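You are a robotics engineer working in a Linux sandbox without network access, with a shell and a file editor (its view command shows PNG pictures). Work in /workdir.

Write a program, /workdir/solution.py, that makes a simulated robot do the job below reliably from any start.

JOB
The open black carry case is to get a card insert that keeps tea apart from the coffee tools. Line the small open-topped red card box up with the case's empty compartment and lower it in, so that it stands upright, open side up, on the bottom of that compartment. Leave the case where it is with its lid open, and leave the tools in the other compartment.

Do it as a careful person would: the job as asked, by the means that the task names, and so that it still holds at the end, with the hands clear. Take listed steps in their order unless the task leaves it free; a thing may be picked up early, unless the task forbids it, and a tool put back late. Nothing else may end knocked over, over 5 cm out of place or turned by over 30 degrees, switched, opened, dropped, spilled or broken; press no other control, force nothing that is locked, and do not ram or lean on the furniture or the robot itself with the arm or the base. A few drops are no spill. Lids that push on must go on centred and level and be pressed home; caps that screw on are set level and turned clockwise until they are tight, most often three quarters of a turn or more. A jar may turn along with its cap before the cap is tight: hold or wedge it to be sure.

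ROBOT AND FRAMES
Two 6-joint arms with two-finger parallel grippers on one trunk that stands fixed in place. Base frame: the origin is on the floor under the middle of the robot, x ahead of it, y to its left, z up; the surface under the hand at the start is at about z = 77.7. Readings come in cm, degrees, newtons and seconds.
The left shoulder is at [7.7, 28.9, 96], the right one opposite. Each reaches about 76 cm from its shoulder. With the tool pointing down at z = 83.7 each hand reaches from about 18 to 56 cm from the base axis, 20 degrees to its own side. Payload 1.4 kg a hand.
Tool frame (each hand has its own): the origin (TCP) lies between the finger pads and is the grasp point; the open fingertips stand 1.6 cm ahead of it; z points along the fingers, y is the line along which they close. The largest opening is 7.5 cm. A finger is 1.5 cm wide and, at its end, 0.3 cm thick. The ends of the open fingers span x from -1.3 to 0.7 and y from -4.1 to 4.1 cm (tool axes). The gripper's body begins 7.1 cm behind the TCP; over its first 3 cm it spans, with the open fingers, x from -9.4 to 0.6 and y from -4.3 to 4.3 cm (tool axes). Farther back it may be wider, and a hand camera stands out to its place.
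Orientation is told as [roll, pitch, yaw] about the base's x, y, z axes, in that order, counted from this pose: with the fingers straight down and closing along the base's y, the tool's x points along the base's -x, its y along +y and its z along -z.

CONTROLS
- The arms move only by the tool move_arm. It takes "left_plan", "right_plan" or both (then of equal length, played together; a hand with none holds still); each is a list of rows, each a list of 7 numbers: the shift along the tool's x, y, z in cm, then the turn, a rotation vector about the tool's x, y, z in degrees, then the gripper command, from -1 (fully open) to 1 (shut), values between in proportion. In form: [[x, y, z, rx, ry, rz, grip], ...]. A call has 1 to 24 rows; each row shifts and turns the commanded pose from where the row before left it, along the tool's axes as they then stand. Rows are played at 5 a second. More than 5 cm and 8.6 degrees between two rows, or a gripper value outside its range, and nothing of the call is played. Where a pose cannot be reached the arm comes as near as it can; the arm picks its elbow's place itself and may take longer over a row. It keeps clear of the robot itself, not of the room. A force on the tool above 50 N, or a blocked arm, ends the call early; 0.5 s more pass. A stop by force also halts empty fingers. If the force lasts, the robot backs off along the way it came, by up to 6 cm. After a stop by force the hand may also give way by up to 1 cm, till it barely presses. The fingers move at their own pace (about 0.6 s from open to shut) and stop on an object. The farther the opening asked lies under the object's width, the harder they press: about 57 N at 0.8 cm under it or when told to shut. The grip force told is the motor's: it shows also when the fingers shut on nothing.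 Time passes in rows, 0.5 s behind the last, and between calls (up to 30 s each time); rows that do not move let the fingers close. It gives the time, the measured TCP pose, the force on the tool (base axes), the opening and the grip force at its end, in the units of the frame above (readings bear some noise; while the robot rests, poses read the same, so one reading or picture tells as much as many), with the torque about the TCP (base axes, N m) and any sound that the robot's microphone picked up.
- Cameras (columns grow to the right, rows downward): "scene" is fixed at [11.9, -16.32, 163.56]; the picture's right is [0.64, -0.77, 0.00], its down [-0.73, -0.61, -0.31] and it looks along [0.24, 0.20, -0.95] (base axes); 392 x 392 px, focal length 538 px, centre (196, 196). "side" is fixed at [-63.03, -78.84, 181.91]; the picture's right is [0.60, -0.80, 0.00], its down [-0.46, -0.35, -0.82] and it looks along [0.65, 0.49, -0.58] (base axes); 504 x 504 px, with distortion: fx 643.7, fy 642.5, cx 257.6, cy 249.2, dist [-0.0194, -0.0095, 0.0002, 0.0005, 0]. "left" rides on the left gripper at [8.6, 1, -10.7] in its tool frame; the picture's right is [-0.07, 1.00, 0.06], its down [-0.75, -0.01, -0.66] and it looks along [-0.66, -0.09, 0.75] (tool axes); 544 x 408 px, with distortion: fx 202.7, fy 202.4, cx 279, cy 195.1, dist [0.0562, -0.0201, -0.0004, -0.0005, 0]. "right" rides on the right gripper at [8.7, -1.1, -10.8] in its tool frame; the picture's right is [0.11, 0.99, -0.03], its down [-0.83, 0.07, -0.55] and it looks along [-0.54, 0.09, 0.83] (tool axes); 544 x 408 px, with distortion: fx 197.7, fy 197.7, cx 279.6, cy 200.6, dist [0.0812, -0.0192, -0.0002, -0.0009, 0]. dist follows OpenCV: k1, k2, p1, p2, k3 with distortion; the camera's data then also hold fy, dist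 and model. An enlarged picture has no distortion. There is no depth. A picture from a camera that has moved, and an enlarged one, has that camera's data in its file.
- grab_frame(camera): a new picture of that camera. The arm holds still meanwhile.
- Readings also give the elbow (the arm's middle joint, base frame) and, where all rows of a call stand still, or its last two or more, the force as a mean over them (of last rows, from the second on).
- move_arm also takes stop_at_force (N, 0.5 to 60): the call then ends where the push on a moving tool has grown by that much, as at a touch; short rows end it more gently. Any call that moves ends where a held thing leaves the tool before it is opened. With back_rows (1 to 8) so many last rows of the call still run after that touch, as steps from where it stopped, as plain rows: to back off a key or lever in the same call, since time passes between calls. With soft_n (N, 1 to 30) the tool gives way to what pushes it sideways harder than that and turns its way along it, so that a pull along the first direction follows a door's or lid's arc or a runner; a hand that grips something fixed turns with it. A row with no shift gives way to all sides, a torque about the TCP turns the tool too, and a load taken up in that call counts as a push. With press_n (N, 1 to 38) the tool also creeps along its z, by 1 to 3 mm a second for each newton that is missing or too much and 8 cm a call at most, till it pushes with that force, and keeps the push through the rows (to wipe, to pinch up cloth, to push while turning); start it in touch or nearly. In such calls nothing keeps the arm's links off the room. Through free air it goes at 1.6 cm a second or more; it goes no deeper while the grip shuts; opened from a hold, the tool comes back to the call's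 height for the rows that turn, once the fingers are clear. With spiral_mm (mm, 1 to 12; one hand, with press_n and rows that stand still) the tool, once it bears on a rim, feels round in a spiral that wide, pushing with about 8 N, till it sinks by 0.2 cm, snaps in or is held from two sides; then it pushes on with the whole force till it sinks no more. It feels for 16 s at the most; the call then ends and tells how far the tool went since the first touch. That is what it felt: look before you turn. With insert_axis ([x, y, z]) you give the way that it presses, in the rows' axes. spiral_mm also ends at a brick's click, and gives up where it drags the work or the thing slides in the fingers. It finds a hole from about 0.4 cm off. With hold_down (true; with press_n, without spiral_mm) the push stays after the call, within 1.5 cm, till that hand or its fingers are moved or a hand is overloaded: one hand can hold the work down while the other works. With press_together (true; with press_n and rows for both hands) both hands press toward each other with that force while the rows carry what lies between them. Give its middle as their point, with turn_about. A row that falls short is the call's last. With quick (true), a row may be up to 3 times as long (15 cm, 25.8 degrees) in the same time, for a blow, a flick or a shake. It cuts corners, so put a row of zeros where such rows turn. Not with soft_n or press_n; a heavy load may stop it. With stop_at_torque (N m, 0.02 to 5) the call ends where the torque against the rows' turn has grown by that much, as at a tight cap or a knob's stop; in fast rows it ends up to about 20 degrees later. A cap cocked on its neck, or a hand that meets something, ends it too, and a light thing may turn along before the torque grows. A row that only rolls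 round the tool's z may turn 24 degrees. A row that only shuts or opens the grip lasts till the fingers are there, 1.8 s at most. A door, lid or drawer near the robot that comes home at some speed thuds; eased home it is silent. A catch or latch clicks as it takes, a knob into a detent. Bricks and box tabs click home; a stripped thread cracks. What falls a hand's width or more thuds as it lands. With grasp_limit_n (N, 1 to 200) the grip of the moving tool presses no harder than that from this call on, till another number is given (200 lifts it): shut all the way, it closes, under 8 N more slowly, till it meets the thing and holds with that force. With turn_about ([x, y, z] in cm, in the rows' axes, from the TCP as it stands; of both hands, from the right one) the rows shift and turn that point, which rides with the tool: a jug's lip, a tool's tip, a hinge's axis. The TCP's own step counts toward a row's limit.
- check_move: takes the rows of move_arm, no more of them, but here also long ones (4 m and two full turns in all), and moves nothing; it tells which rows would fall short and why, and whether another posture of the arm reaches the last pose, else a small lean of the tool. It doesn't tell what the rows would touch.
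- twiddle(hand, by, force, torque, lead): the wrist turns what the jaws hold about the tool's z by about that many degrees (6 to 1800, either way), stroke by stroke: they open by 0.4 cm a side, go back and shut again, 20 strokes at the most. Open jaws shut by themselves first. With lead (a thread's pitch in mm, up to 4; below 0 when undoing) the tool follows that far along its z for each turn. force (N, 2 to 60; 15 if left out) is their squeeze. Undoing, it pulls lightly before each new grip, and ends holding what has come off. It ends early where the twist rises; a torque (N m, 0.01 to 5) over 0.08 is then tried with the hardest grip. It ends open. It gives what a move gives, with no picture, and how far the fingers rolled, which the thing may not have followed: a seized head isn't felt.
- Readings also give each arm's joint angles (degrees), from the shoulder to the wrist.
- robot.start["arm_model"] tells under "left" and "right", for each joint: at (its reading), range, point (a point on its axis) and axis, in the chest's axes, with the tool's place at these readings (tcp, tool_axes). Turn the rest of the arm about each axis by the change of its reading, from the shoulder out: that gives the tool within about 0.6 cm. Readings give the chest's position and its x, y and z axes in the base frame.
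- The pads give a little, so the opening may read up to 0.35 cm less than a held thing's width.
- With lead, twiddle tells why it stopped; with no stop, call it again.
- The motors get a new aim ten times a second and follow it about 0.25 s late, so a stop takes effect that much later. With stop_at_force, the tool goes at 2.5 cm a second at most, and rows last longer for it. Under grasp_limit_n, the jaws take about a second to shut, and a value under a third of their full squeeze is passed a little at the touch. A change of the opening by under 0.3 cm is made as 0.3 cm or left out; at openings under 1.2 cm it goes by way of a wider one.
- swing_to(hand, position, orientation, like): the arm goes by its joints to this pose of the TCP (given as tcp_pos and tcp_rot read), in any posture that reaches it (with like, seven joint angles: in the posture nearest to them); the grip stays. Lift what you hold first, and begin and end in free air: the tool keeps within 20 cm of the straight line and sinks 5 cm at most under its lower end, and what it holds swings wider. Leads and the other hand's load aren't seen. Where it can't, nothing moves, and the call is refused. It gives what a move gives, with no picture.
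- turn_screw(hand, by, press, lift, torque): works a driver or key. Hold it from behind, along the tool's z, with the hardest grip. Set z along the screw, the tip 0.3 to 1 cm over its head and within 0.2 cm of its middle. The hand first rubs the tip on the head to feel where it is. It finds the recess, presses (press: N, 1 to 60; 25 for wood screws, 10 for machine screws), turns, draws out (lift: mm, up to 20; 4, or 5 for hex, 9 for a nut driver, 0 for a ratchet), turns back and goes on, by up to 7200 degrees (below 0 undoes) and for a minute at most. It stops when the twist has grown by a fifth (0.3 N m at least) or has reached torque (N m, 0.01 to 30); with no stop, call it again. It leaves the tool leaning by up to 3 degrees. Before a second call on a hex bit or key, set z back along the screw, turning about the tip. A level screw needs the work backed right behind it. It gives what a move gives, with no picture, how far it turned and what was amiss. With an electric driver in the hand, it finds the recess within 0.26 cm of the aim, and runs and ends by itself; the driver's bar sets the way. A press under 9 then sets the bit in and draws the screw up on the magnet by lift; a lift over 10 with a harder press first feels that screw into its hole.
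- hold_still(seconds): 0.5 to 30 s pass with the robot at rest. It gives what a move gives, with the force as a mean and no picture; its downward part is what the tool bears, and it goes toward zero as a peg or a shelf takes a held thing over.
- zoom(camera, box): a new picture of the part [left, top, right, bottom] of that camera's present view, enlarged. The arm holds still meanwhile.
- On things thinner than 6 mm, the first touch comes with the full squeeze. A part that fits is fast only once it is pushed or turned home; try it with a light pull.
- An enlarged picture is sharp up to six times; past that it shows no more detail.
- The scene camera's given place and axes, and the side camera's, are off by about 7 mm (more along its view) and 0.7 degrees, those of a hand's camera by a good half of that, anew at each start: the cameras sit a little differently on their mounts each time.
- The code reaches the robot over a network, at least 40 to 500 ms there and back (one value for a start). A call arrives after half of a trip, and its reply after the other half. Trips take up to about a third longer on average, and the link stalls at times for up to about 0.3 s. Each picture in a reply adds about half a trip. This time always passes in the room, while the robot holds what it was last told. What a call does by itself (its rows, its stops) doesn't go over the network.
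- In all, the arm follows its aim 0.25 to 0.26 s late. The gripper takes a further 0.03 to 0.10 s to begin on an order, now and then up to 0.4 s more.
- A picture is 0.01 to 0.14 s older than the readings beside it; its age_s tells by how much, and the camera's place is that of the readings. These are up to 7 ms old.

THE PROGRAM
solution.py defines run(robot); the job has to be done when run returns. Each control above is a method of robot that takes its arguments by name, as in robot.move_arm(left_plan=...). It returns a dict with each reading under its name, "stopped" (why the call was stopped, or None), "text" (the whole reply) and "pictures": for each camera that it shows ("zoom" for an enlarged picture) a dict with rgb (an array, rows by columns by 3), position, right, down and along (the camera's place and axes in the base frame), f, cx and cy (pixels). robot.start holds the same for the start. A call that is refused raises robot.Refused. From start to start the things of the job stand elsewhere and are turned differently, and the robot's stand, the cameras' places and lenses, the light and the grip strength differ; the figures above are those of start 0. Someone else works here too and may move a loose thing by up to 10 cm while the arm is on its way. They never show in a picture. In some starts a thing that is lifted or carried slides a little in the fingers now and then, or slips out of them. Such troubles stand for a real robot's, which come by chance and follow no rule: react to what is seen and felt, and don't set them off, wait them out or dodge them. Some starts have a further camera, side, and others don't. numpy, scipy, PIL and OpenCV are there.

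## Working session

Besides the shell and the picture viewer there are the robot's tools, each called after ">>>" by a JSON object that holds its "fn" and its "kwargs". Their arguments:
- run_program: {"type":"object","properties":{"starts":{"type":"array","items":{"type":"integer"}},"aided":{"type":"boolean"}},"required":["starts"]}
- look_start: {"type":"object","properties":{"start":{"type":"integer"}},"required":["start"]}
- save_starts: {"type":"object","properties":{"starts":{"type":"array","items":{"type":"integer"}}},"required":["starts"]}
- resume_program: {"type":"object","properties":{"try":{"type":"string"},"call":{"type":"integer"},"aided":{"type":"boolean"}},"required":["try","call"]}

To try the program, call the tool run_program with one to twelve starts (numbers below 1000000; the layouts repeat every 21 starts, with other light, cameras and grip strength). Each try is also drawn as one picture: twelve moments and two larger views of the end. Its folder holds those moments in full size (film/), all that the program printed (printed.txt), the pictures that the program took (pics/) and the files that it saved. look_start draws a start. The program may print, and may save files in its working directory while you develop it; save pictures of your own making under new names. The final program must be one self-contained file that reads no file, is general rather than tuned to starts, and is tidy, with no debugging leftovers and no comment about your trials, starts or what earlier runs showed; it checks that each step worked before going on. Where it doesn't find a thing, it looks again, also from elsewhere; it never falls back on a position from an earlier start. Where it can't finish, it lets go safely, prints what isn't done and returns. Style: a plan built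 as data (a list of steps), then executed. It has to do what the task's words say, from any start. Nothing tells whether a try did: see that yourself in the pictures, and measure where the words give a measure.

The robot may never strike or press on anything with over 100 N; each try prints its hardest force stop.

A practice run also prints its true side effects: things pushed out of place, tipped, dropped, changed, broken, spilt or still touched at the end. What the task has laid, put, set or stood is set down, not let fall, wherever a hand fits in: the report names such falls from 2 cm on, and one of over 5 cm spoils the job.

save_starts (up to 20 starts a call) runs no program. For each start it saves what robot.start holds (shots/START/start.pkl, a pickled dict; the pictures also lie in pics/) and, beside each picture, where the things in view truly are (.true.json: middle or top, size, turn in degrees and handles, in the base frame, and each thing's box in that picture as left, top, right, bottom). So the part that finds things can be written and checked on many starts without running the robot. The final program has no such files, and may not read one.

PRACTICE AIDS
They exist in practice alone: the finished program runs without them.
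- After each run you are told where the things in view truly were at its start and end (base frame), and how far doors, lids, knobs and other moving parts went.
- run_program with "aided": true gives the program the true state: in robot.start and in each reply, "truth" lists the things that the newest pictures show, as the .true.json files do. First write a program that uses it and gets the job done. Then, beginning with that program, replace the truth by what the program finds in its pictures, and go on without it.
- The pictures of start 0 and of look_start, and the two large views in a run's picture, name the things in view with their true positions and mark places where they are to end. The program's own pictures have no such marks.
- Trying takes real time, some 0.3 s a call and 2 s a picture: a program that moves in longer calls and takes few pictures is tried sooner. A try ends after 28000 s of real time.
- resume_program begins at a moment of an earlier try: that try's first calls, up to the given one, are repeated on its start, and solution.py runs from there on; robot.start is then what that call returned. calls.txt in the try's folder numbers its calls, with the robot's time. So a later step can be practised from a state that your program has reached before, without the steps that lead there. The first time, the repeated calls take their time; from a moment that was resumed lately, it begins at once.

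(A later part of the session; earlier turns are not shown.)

>>> {"fn": "run_program", "kwargs": {"starts": [311,312,313,314,315,316,317,318,319,320], "aided": false}}

```text
start 311: the program ran to its end; ended at 91 s after 59 calls; force stops 0; side effects: none; picture: runs/033_start311/film.png
truly, at the start (base frame, cm): tea box middle [39.0, 3.6, 83.7], turned -56.0 degrees; carry case right compartment top [50.0, 30.2, 80.5], turned 0.0 degrees; dosing funnel middle [33.5, 33.8, 82.3], turned 3.0 degrees; coffee scoop middle [34.1, 25.9, 81.6], turned 8.0 degrees; case lid middle [41.8, 47.1, 95.1], turned to 105.0 degrees (shut 0.0, open 105.0); zip slider middle [29.7, 18.1, 84.4], slid to 24.35 (shut 0.0, open 24.3); carry case middle [41.9, 30.2, 82.3], turned 0.0 degrees; washing-up liquid middle [54.1, -18.1, 91.5], turned 82.0 degrees; glass carafe middle [45.7, -59.3, 88.6], turned -34.0 degrees; press lever middle [67.9, -29.3, 105.5], turned to -0.0 degrees (shut 0.0, open 110.0); cut glass bowl middle [68.9, -24.9, 83.7], turned -83.0 degrees; press piston middle [71.0, -22.3, 97.6], slid to -0.0 (shut -0.1, open 9.0); brew cylinder middle [70.9, -22.7, 96.2], turned -114.0 degrees; filter basket middle [70.0, -20.2, 91.9], turned 118.0 degrees; rubber cup pad middle [69.6, -25.5, 80.6], turned -111.0 degrees; lever espresso press middle [69.1, -26.8, 94.0], turned -115.0 degrees
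truly, at the end (base frame, cm): tea box middle [49.8, 30.3, 84.6], turned 89.0 degrees; carry case right compartment top [50.0, 30.2, 80.5], turned 0.0 degrees; case lid middle [41.8, 47.1, 95.1], turned to 105.0 degrees (shut 0.0, open 105.0); zip slider middle [29.7, 18.1, 84.4], slid to 24.35 (shut 0.0, open 24.3); dosing funnel middle [33.5, 33.8, 82.3], turned 3.0 degrees; coffee scoop middle [34.1, 25.9, 81.6], turned 8.0 degrees; carry case middle [41.9, 30.2, 82.3], turned 0.0 degrees; washing-up liquid middle [54.1, -18.1, 91.5], turned 82.0 degrees; press lever middle [67.9, -29.3, 105.5], turned to -0.0 degrees (shut 0.0, open 110.0); glass carafe middle [45.7, -59.3, 88.6], turned -34.0 degrees
truly, parts that move: case lid turns from 0 (shut) to 105 (open) degrees: 105 at the start, 105 to 105 on the way, 105 at the end; zip slider slides from 0 (shut) to 243 (open) mm: 243.5 at the start, 243.5 to 243.5 on the way, 243.5 at the end; press lever turns from 0 (shut) to 110 (open) degrees: -0 at the start, -0 to -0 on the way, -0 at the end; press piston slides from -1 (shut) to 90 (open) mm: -0 at the start, -0 to -0 on the way, -0 at the end; mill crank turns from 0 (shut) to 360 (open) degrees: -0 at the start, -0 to -0 on the way, -0 at the end
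The box stands upright in the empty compartment.
Done.

start 312: the program ran to its end; ended at 92 s after 62 calls; force stops 0; side effects: none; picture: runs/033_start312/film.png
truly, at the start (base frame, cm): tea box middle [37.2, -9.7, 73.6], turned -53.0 degrees; carry case right compartment top [53.9, 16.5, 70.7], turned 3.0 degrees; case lid middle [45.9, 31.2, 83.7], turned to 105.0 degrees (shut 0.0, open 105.0); lid middle [56.7, -9.9, 88.7], turned -85.0 degrees; dosing funnel middle [39.1, 19.0, 72.2], turned 5.0 degrees; long life milk carton middle [56.7, -9.9, 79.4], turned -85.0 degrees; coffee scoop middle [40.0, 12.0, 71.7], turned 10.0 degrees; zip slider middle [36.4, 4.9, 74.2], slid to 21.57 (shut 0.0, open 21.6); carry case middle [46.7, 16.1, 72.4], turned 3.0 degrees; press lever middle [65.4, -26.6, 92.9], turned to -0.0 degrees (shut 0.0, open 110.0); press piston middle [68.3, -20.5, 85.9], slid to -0.0 (shut -0.1, open 8.0); brew cylinder middle [68.1, -20.8, 84.7], turned -116.0 degrees; filter basket middle [67.4, -18.5, 80.8], turned 116.0 degrees; lever espresso press middle [66.5, -24.4, 82.7], turned -116.0 degrees; cut glass bowl middle [67.4, -20.5, 73.6], turned -87.0 degrees; dial middle [62.4, 39.6, 74.4], turned to 0.0 degrees (shut 0.0, open 355.0)
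truly, at the end (base frame, cm): tea box middle [53.7, 16.6, 74.4], turned 94.0 degrees; carry case right compartment top [53.9, 16.5, 70.7], turned 3.0 degrees; case lid middle [45.9, 31.2, 83.7], turned to 105.0 degrees (shut 0.0, open 105.0); lid middle [56.7, -9.9, 88.7], turned -85.0 degrees; dosing funnel middle [39.1, 19.0, 72.2], turned 5.0 degrees; press lever middle [65.4, -26.6, 92.9], turned to -0.0 degrees (shut 0.0, open 110.0); coffee scoop middle [40.0, 12.0, 71.7], turned 10.0 degrees
truly, parts that move: case lid turns from 0 (shut) to 105 (open) degrees: 105 at the start, 105 to 105 on the way, 105 at the end; zip slider slides from 0 (shut) to 216 (open) mm: 215.7 at the start, 215.7 to 215.7 on the way, 215.7 at the end; press lever turns from 0 (shut) to 110 (open) degrees: -0 at the start, -0 to -0 on the way, -0 at the end; press piston slides from -1 (shut) to 80 (open) mm: -0 at the start, -0 to -0 on the way, -0 at the end; dial turns from 0 (shut) to 355 (open) degrees: 0 at the start, 0 to 0 on the way, 0 at the end
The box stands upright in the empty compartment.
Done.

start 313: the program ran to its end; ended at 108 s after 70 calls; force stops 0; side effects: none; picture: runs/033_start313/film.png
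truly, at the start (base frame, cm): tea box middle [51.9, -13.7, 82.2], turned -145.0 degrees; carry case right compartment top [67.1, 7.8, 79.0], turned 3.0 degrees; zip slider middle [47.9, -5.2, 82.8], slid to 23.87 (shut 0.0, open 23.9); coffee scoop middle [51.8, 2.8, 80.1], turned 11.0 degrees; dosing funnel middle [50.7, 10.4, 80.6], turned 6.0 degrees; case lid middle [58.2, 23.9, 93.3], turned to 105.0 degrees (shut 0.0, open 105.0); carry case middle [59.1, 7.3, 80.8], turned 3.0 degrees
truly, at the end (base frame, cm): tea box middle [67.4, 7.6, 83.0], turned -87.0 degrees; carry case right compartment top [67.1, 7.8, 79.0], turned 3.0 degrees; case lid middle [58.2, 23.9, 93.3], turned to 105.0 degrees (shut 0.0, open 105.0); zip slider middle [47.9, -5.2, 82.8], slid to 23.87 (shut 0.0, open 23.9); dosing funnel middle [50.7, 10.4, 80.6], turned 6.0 degrees; steel milk jug middle [56.1, 45.5, 84.1], turned 159.0 degrees
truly, parts that move: zip slider slides from 0 (shut) to 239 (open) mm: 238.7 at the start, 238.7 to 238.7 on the way, 238.7 at the end; case lid turns from 0 (shut) to 105 (open) degrees: 105 at the start, 105 to 105 on the way, 105 at the end; press piston slides from -1 (shut) to 88 (open) mm: -0 at the start, -0 to -0 on the way, -0 at the end; press lever turns from 0 (shut) to 110 (open) degrees: -0 at the start, -0 to -0 on the way, -0 at the end; mill crank turns from 0 (shut) to 360 (open) degrees: -0 at the start, -0 to -0 on the way, -0 at the end
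The box stands upright in the empty compartment.
Done.

start 314: the program ran to its end; ended at 169 s after 84 calls; force stops 0; side effects: none; picture: runs/033_start314/film.png
truly, at the start (base frame, cm): tea box middle [42.2, -22.3, 73.9], turned 116.0 degrees; carry case right compartment top [47.9, 14.2, 71.1], turned 100.0 degrees; case lid middle [34.3, 4.5, 84.0], turned to 105.0 degrees (shut 0.0, open 105.0); dosing funnel middle [47.2, -0.9, 72.6], turned 102.0 degrees; carry case middle [49.2, 7.0, 72.7], turned 100.0 degrees; coffee scoop middle [54.1, 0.9, 72.2], turned 107.0 degrees; zip slider middle [61.6, -1.8, 74.5], slid to 21.62 (shut 0.0, open 21.6); press lever middle [68.8, -36.7, 93.2], turned to -0.0 degrees (shut 0.0, open 110.0); press piston middle [71.9, -30.6, 86.3], slid to -0.0 (shut -0.1, open 8.0); brew cylinder middle [71.7, -31.0, 85.0], turned -117.0 degrees; filter basket middle [71.0, -28.7, 81.1], turned 115.0 degrees; lever espresso press middle [70.0, -34.5, 83.1], turned -117.0 degrees; cast iron weight middle [53.7, 36.0, 76.8], turned 57.0 degrees; cut glass bowl middle [70.4, -32.6, 74.0], turned -91.0 degrees
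truly, at the end (base frame, cm): tea box middle [48.2, 14.4, 74.7], turned -171.0 degrees; carry case right compartment top [47.9, 14.2, 71.1], turned 100.0 degrees; case lid middle [34.3, 4.5, 84.0], turned to 105.0 degrees (shut 0.0, open 105.0)
truly, parts that move: case lid turns from 0 (shut) to 105 (open) degrees: 105 at the start, 105 to 105 on the way, 105 at the end; zip slider slides from 0 (shut) to 216 (open) mm: 216.2 at the start, 216.2 to 216.2 on the way, 216.2 at the end; press lever turns from 0 (shut) to 110 (open) degrees: -0 at the start, -0 to -0 on the way, -0 at the end; press piston slides from -1 (shut) to 80 (open) mm: -0 at the start, -0 to -0 on the way, -0 at the end; dial turns from 0 (shut) to 355 (open) degrees: 0 at the start, 0 to 0 on the way, 0 at the end; mill crank turns from 0 (shut) to 360 (open) degrees: -0 at the start, -0 to -0 on the way, -0 at the end
Could not line the fingers up with the wall: the box is not where it was.
The box stands upright in the empty compartment.
Done.

start 315: the program ran to its end; ended at 95 s after 70 calls; force stops 0; side effects: none; picture: runs/033_start315/film.png
truly, at the start (base frame, cm): tea box middle [39.4, -21.5, 81.7], turned 52.0 degrees; carry case right compartment top [40.8, 5.2, 78.5], turned -169.0 degrees; case lid middle [52.0, -9.5, 92.9], turned to 105.0 degrees (shut 0.0, open 105.0); carry case middle [48.7, 6.8, 80.3], turned -169.0 degrees; press lever middle [60.5, -42.5, 103.1], turned to -0.0 degrees (shut 0.0, open 110.0); dosing funnel middle [57.5, 4.9, 80.2], turned -166.0 degrees; filter basket middle [64.1, -34.1, 89.7], turned 107.0 degrees; coffee scoop middle [55.4, 12.4, 79.6], turned -161.0 degrees; zip slider middle [58.1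, 20.8, 82.3], slid to 23.93 (shut 0.0, open 23.9); lever espresso press middle [62.1, -40.4, 91.8], turned -125.0 degrees; cut glass bowl middle [63.8, -36.3, 81.8], turned -97.0 degrees; rubber cup pad middle [64.4, -37.1, 78.6], turned -125.0 degrees; glass carafe middle [37.2, -63.8, 86.5], turned -62.0 degrees
truly, at the end (base frame, cm): tea box middle [41.1, 5.1, 82.5], turned 101.0 degrees; carry case right compartment top [40.8, 5.2, 78.5], turned -169.0 degrees; case lid middle [52.0, -9.5, 92.9], turned to 105.0 degrees (shut 0.0, open 105.0); press lever middle [60.5, -42.5, 103.1], turned to -0.0 degrees (shut 0.0, open 110.0); press piston middle [64.8, -36.4, 95.3], slid to -0.0 (shut -0.1, open 8.9); brew cylinder middle [64.5, -36.7, 94.0], turned -124.0 degrees; zip slider middle [58.1, 20.8, 82.3], slid to 23.93 (shut 0.0, open 23.9); filter basket middle [64.1, -34.1, 89.7], turned 107.0 degrees; carry case middle [48.7, 6.8, 80.3], turned -169.0 degrees
truly, parts that move: case lid turns from 0 (shut) to 105 (open) degrees: 105 at the start, 105 to 105 on the way, 105 at the end; press lever turns from 0 (shut) to 110 (open) degrees: -0 at the start, -0 to -0 on the way, -0 at the end; zip slider slides from 0 (shut) to 239 (open) mm: 239.3 at the start, 239.3 to 239.3 on the way, 239.3 at the end; press piston slides from -1 (shut) to 89 (open) mm: -0 at the start, -0 to -0 on the way, -0 at the end; mill crank turns from 0 (shut) to 360 (open) degrees: -0 at the start, -0 to -0 on the way, -0 at the end; dial turns from 0 (shut) to 355 (open) degrees: 0 at the start, 0 to 0 on the way, 0 at the end
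The box stands upright in the empty compartment.
Done.

start 316: the program ran to its end; ended at 92 s after 65 calls; force stops 0; side effects: none; picture: runs/033_start316/film.png
truly, at the start (base frame, cm): tea box middle [41.4, -10.3, 74.9], turned -77.0 degrees; carry case right compartment top [52.9, 19.2, 71.9], turned -162.0 degrees; lid middle [63.0, -13.7, 90.5], turned -169.0 degrees; carry case middle [60.0, 21.4, 73.6], turned -162.0 degrees; long life milk carton middle [63.0, -13.7, 80.9], turned -169.0 degrees; case lid middle [64.7, 6.6, 85.3], turned to 105.0 degrees (shut 0.0, open 105.0); steel milk jug middle [52.0, -34.8, 76.8], turned -77.0 degrees; dosing funnel middle [68.4, 20.5, 73.4], turned -160.0 degrees; coffee scoop middle [65.6, 27.2, 72.9], turned -155.0 degrees; dial middle [66.3, 40.0, 75.7], turned to 0.0 degrees (shut 0.0, open 355.0); kitchen timer middle [66.3, 40.0, 72.8], turned -135.0 degrees; press lever middle [69.7, -32.8, 94.8], turned to -0.0 degrees (shut 0.0, open 110.0)
truly, at the end (base frame, cm): tea box middle [52.9, 19.2, 75.7], turned -71.0 degrees; carry case right compartment top [52.9, 19.2, 71.9], turned -162.0 degrees; steel milk jug middle [52.0, -34.8, 76.8], turned -77.0 degrees; lid middle [63.0, -13.7, 90.5], turned -169.0 degrees
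truly, parts that move: case lid turns from 0 (shut) to 105 (open) degrees: 105 at the start, 105 to 105 on the way, 105 at the end; dial turns from 0 (shut) to 355 (open) degrees: 0 at the start, 0 to 0 on the way, 0 at the end; press lever turns from 0 (shut) to 110 (open) degrees: -0 at the start, -0 to -0 on the way, -0 at the end; press piston slides from -1 (shut) to 83 (open) mm: -0 at the start, -0 to -0 on the way, -0 at the end; mill crank turns from 0 (shut) to 360 (open) degrees: -0 at the start, -0 to -0 on the way, -0 at the end
The box stands upright in the empty compartment.
Done.

start 317: the program ran to its end; ended at 96 s after 67 calls; force stops 0; side effects: none; picture: runs/033_start317/film.png
truly, at the start (base frame, cm): tea box middle [43.3, -8.3, 74.5], turned 103.0 degrees; carry case right compartment top [45.3, 19.0, 71.5], turned -75.0 degrees; zip slider middle [30.0, 33.9, 75.0], slid to 21.98 (shut 0.0, open 22.0); carry case middle [43.4, 26.2, 73.2], turned -75.0 degrees; coffee scoop middle [37.9, 31.9, 72.5], turned -67.0 degrees; dosing funnel middle [44.6, 34.4, 73.1], turned -72.0 degrees; case lid middle [58.2, 30.2, 84.7], turned to 105.0 degrees (shut 0.0, open 105.0); lid middle [56.4, -0.4, 80.2], turned 15.0 degrees; orange marmalade jar middle [56.4, -0.4, 75.6], turned 15.0 degrees; glass carafe middle [59.4, -43.5, 78.8], turned -35.0 degrees; tamping mat middle [49.1, -65.3, 70.9], turned -97.0 degrees; coffee tamper middle [50.7, -67.1, 73.0], turned -86.0 degrees; coffee leveller middle [48.1, -71.1, 73.0], turned -86.0 degrees; long spoon middle [50.9, -59.8, 71.3], turned -50.0 degrees; press lever middle [69.4, -25.7, 94.1], turned to -0.0 degrees (shut 0.0, open 110.0)
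truly, at the end (base frame, cm): tea box middle [45.5, 19.2, 75.2], turned -164.0 degrees; carry case right compartment top [45.3, 19.0, 71.5], turned -75.0 degrees; zip slider middle [30.0, 33.9, 75.0], slid to 21.98 (shut 0.0, open 22.0); case lid middle [58.2, 30.2, 84.7], turned to 105.0 degrees (shut 0.0, open 105.0); coffee scoop middle [37.9, 31.9, 72.5], turned -67.0 degrees; dosing funnel middle [44.6, 34.4, 73.1], turned -72.0 degrees; carry case middle [43.4, 26.2, 73.2], turned -75.0 degrees; press lever middle [69.4, -25.7, 94.1], turned to -0.0 degrees (shut 0.0, open 110.0)
truly, parts that move: zip slider slides from 0 (shut) to 220 (open) mm: 219.8 at the start, 219.8 to 219.8 on the way, 219.8 at the end; case lid turns from 0 (shut) to 105 (open) degrees: 105 at the start, 105 to 105 on the way, 105 at the end; press lever turns from 0 (shut) to 110 (open) degrees: -0 at the start, -0 to -0 on the way, -0 at the end; press piston slides from -1 (shut) to 81 (open) mm: -0 at the start, -0 to -0 on the way, -0 at the end; mill crank turns from 0 (shut) to 360 (open) degrees: -0 at the start, -0 to -0 on the way, -0 at the end
The box stands upright in the empty compartment.
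Done.

start 318: the program ran to its end; ended at 101 s after 62 calls; force stops 0; side effects: none; picture: runs/033_start318/film.png
truly, at the start (base frame, cm): tea box middle [48.9, -4.9, 75.0], turned -80.0 degrees; carry case right compartment top [60.9, 27.6, 72.1], turned 18.0 degrees; zip slider middle [46.9, 11.4, 75.6], slid to 22.03 (shut 0.0, open 22.0); coffee scoop middle [48.4, 19.4, 73.0], turned 26.0 degrees; dosing funnel middle [45.6, 26.0, 73.6], turned 21.0 degrees; case lid middle [49.0, 39.8, 85.3], turned to 105.0 degrees (shut 0.0, open 105.0); carry case middle [53.9, 25.2, 73.7], turned 18.0 degrees; long spoon middle [47.7, -58.0, 71.9], turned -85.0 degrees; glass carafe middle [63.7, -47.8, 79.4], turned -68.0 degrees; tamping mat middle [53.2, -66.6, 71.4], turned -98.0 degrees; coffee tamper middle [54.8, -68.7, 73.6], turned -87.0 degrees; coffee leveller middle [52.1, -72.3, 73.5], turned -87.0 degrees; cream pot lid middle [70.4, -55.1, 74.9], turned -123.0 degrees; cream pot middle [70.4, -55.1, 73.2], turned -123.0 degrees; press lever middle [74.5, -28.5, 94.7], turned to -0.0 degrees (shut 0.0, open 110.0); used tissue middle [48.6, -81.7, 72.1], its own corners [[55.1, -81.9, 71.6], [48.4, -77.1, 72.1], [42.3, -81.2, 71.4], [48.8, -86.0, 72.5]], 70% lying open
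truly, at the end (base frame, cm): tea box middle [60.8, 27.6, 75.8], turned -72.0 degrees; carry case right compartment top [60.9, 27.6, 72.1], turned 18.0 degrees; case lid middle [49.0, 39.8, 85.3], turned to 105.0 degrees (shut 0.0, open 105.0); dosing funnel middle [45.6, 26.0, 73.6], turned 21.0 degrees
truly, parts that move: zip slider slides from 0 (shut) to 220 (open) mm: 220.3 at the start, 220.3 to 220.3 on the way, 220.3 at the end; case lid turns from 0 (shut) to 105 (open) degrees: 105 at the start, 105 to 105 on the way, 105 at the end; press lever turns from 0 (shut) to 110 (open) degrees: -0 at the start, -0 to -0 on the way, -0 at the end; press piston slides from -1 (shut) to 82 (open) mm: -0 at the start, -0 to -0 on the way, -0 at the end; dial turns from 0 (shut) to 355 (open) degrees: 0 at the start, 0 to 0 on the way, 0 at the end
The box stands upright in the empty compartment.
Done.

start 319: the program ran to its end; ended at 107 s after 67 calls; force stops 0; side effects: none; picture: runs/033_start319/film.png
truly, at the start (base frame, cm): tea box middle [41.1, -20.8, 75.5], turned -60.0 degrees; carry case right compartment top [50.0, 14.7, 72.5], turned -166.0 degrees; golden syrup bottle flip lid middle [61.9, -13.0, 88.1], turned to -0.0 degrees (shut 0.0, open 150.0); case lid middle [60.9, 1.4, 85.8], turned to 105.0 degrees (shut 0.0, open 105.0); golden syrup bottle middle [61.9, -13.0, 79.7], turned 98.0 degrees; press lever middle [64.3, -35.4, 95.3], turned to -0.0 degrees (shut 0.0, open 110.0); carry case middle [57.3, 16.4, 74.2], turned -166.0 degrees; press piston middle [66.9, -29.0, 88.2], slid to -0.0 (shut -0.1, open 8.2); brew cylinder middle [66.7, -29.3, 86.9], turned -111.0 degrees; filter basket middle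 [65.8, -27.0, 82.9], turned 120.0 degrees; glass carafe middle [42.1, -53.7, 80.0], turned -94.0 degrees; lever espresso press middle [65.3, -33.1, 84.9], turned -112.0 degrees
truly, at the end (base frame, cm): tea box middle [50.1, 15.1, 76.3], turned -77.0 degrees; carry case right compartment top [50.0, 14.7, 72.5], turned -166.0 degrees; press lever middle [64.3, -35.4, 95.3], turned to -0.0 degrees (shut 0.0, open 110.0); golden syrup bottle flip lid middle [61.9, -13.0, 88.1], turned to -0.0 degrees (shut 0.0, open 150.0); glass carafe middle [42.1, -53.7, 80.0], turned -94.0 degrees
truly, parts that move: golden syrup bottle flip lid turns from 0 (shut) to 150 (open) degrees: -0 at the start, -0 to -0 on the way, -0 at the end; case lid turns from 0 (shut) to 105 (open) degrees: 105 at the start, 105 to 105 on the way, 105 at the end; press lever turns from 0 (shut) to 110 (open) degrees: -0 at the start, -0 to -0 on the way, -0 at the end; press piston slides from -1 (shut) to 82 (open) mm: -0 at the start, -0 to -0 on the way, -0 at the end; mill crank turns from 0 (shut) to 360 (open) degrees: -0 at the start, -0 to -0 on the way, -0 at the end; dial turns from 0 (shut) to 355 (open) degrees: 0 at the start, 0 to 0 on the way, 0 at the end
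The box stands upright in the empty compartment.
Done.

start 320: the program ran to its end; ended at 150 s after 102 calls; force stops 0; side effects: none; picture: runs/033_start320/film.png
truly, at the start (base frame, cm): tea box middle [55.1, -3.8, 74.4], turned -165.0 degrees; carry case right compartment top [60.4, 21.5, 71.4], turned 13.0 degrees; lid middle [52.0, -27.3, 89.7], turned -44.0 degrees; long life milk carton middle [52.0, -27.3, 80.3], turned -44.0 degrees; case lid middle [49.8, 34.7, 84.6], turned to 105.0 degrees (shut 0.0, open 105.0); zip slider middle [45.1, 6.7, 74.9], slid to 21.91 (shut 0.0, open 21.9); dosing funnel middle [45.2, 21.3, 73.1], turned 16.0 degrees; coffee scoop middle [47.3, 14.5, 72.5], turned 21.0 degrees; carry case middle [53.3, 19.8, 73.1], turned 13.0 degrees; press lever middle [71.4, -31.1, 93.9], turned to -0.0 degrees (shut 0.0, open 110.0); press piston middle [74.2, -24.8, 86.8], slid to -0.0 (shut -0.1, open 8.1); brew cylinder middle [74.1, -25.1, 85.6], turned -115.0 degrees; filter basket middle [73.3, -22.9, 81.7], turned 117.0 degrees; lever espresso press middle [72.5, -28.8, 83.6], turned -115.0 degrees; cut glass bowl middle [73.4, -24.9, 74.4], turned -86.0 degrees; rubber cup pad middle [74.0, -25.5, 71.5], turned -115.0 degrees
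truly, at the end (base frame, cm): tea box middle [60.2, 21.6, 75.1], turned -77.0 degrees; carry case right compartment top [60.4, 21.5, 71.4], turned 13.0 degrees; lid middle [52.0, -27.3, 89.7], turned -44.0 degrees; case lid middle [49.8, 34.7, 84.6], turned to 105.0 degrees (shut 0.0, open 105.0); long life milk carton middle [52.0, -27.3, 80.3], turned -44.0 degrees; dosing funnel middle [45.2, 21.3, 73.1], turned 16.0 degrees
truly, parts that move: case lid turns from 0 (shut) to 105 (open) degrees: 105 at the start, 105 to 105 on the way, 105 at the end; zip slider slides from 0 (shut) to 219 (open) mm: 219.1 at the start, 219.1 to 219.1 on the way, 219.1 at the end; press lever turns from 0 (shut) to 110 (open) degrees: -0 at the start, -0 to -0 on the way, -0 at the end; press piston slides from -1 (shut) to 81 (open) mm: -0 at the start, -0 to -0 on the way, -0 at the end; mill crank turns from 0 (shut) to 360 (open) degrees: -0 at the start, -0 to -0 on the way, -0 at the end; dial turns from 0 (shut) to 355 (open) degrees: 0 at the start, 0 to 0 on the way, 0 at the end
Could not lower the box: stopped in row 5 (left hand): the held thing left the tool; the commanded pose is now the measured one.
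The box stands upright in the empty compartment.
Done.
```

```bash
cd /workdir && ls runs/033_start320 runs/033_start320/film runs/033_start320/pics | tr '\n' ' '; echo; sed -n 20,62p runs/033_start320/calls.txt | cut -c1-200; cat dev/sheet.py
```

```text
runs/033_start320: calls.txt film film.png pics printed.txt solution.py  runs/033_start320/film: 00_0s.png 01_30s.png 02_38s.png 03_55s.png 04_61s.png 05_75s.png 06_96s.png 07_109s.png 08_120s.png 09_129s.png 10_141s.png 11_150s.png  runs/033_start320/pics: 000_left.json 000_left.png 000_right.json 000_right.png 000_scene.json 000_scene.png 000_side.json 000_side.png 003_scene.json 003_scene.png 004_left.json 004_left.png 005_right.json 005_right.png 009_scene.json 009_scene.png 010_left.json 010_left.png 011_right.json 011_right.png 014_scene.json 014_scene.png 015_left.json 015_left.png 016_right.json 016_right.png 019_scene.json 019_scene.png 020_left.json 020_left.png 021_right.json 021_right.png 027_scene.json 027_scene.png 028_left.json 028_left.png 029_right.json 029_right.png 033_scene.json 033_scene.png 034_left.json 034_left.png 035_right.json 035_right.png 039_scene.json 039_scene.png 040_left.json 040_left.png 041_right.json 041_right.png 049_scene.json 049_scene.png 050_left.json 050_left.png 051_right.json 051_right.png 055_scene.json 055_scene.png 056_left.json 056_left.png 057_right.json 057_right.png 060_scene.json 060_scene.png 061_left.json 061_left.png 062_right.json 062_right.png 065_scene.json 065_scene.png 066_left.json 066_left.png 067_right.json 067_right.png 073_scene.json 073_scene.png 074_left.json 074_left.png 075_right.json 075_right.png 079_scene.json 079_scene.png 080_left.json 080_left.png 081_right.json 081_right.png 085_scene.json 085_scene.png 086_left.json 086_left.png 087_right.json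 087_right.png 089_scene.json 089_scene.png 090_left.json 090_left.png 091_right.json 091_right.png 098_scene.json 098_scene.png 099_left.json 099_left.png 100_right.json 100_right.png 103_scene.json 103_scene.png 104_left.json 104_left.png 105_right.json 105_right.png 109_scene.json 109_scene.png 110_left.json 110_left.png 111_right.json 111_right.png 
20 38.7 s grab_frame
21 43.4 s move_arm
22 44.6 s move_arm
23 46.3 s move_arm
24 47.3 s move_arm
25 47.3 s grab_frame
26 47.5 s grab_frame
27 47.6 s grab_frame
28 54.9 s move_arm
29 56.3 s move_arm
30 56.3 s grab_frame
31 56.4 s grab_frame
32 56.5 s grab_frame
33 59.3 s move_arm
34 60.0 s move_arm
35 60.8 s move_arm
36 60.9 s grab_frame
37 61.0 s grab_frame
38 61.1 s grab_frame
39 63.9 s move_arm
40 65.3 s move_arm
41 67.9 s move_arm
42 73.5 s move_arm
43 74.7 s move_arm
44 74.7 s grab_frame
45 74.8 s grab_frame
46 74.9 s grab_frame
47 94.5 s move_arm
48 95.7 s move_arm
49 95.7 s grab_frame
50 95.8 s grab_frame
51 96.0 s grab_frame
52 99.1 s move_arm
53 99.8 s move_arm
54 99.9 s grab_frame
55 100.0 s grab_frame
56 100.1 s grab_frame
57 102.4 s move_arm
58 103.1 s move_arm
59 103.2 s grab_frame
60 103.3 s grab_frame
61 103.4 s grab_frame
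62 108.0 s move_arm
import cv2,numpy as np,sys
out,cols=sys.argv[1],int(sys.argv[2]); W,H=1300//cols,int(1300//cols*.75)
tiles=[]
for f in sys.argv[3:]:
    i=cv2.imread(f); k=min(W/i.shape[1],H/i.shape[0]); i=cv2.resize(np.uint8(255*(i/255)**0.7),None,fx=k,fy=k,interpolation=cv2.INTER_CUBIC)[:H,:W]
    t=np.zeros((H,W,3),np.uint8); t[:i.shape[0],:i.shape[1]]=i; tiles.append(t)
while len(tiles)%cols: tiles.append(0*tiles[0])
cv2.imwrite(out,np.vstack([np.hstack(tiles[i:i+cols]) for i in range(0,len(tiles),cols)]))
```

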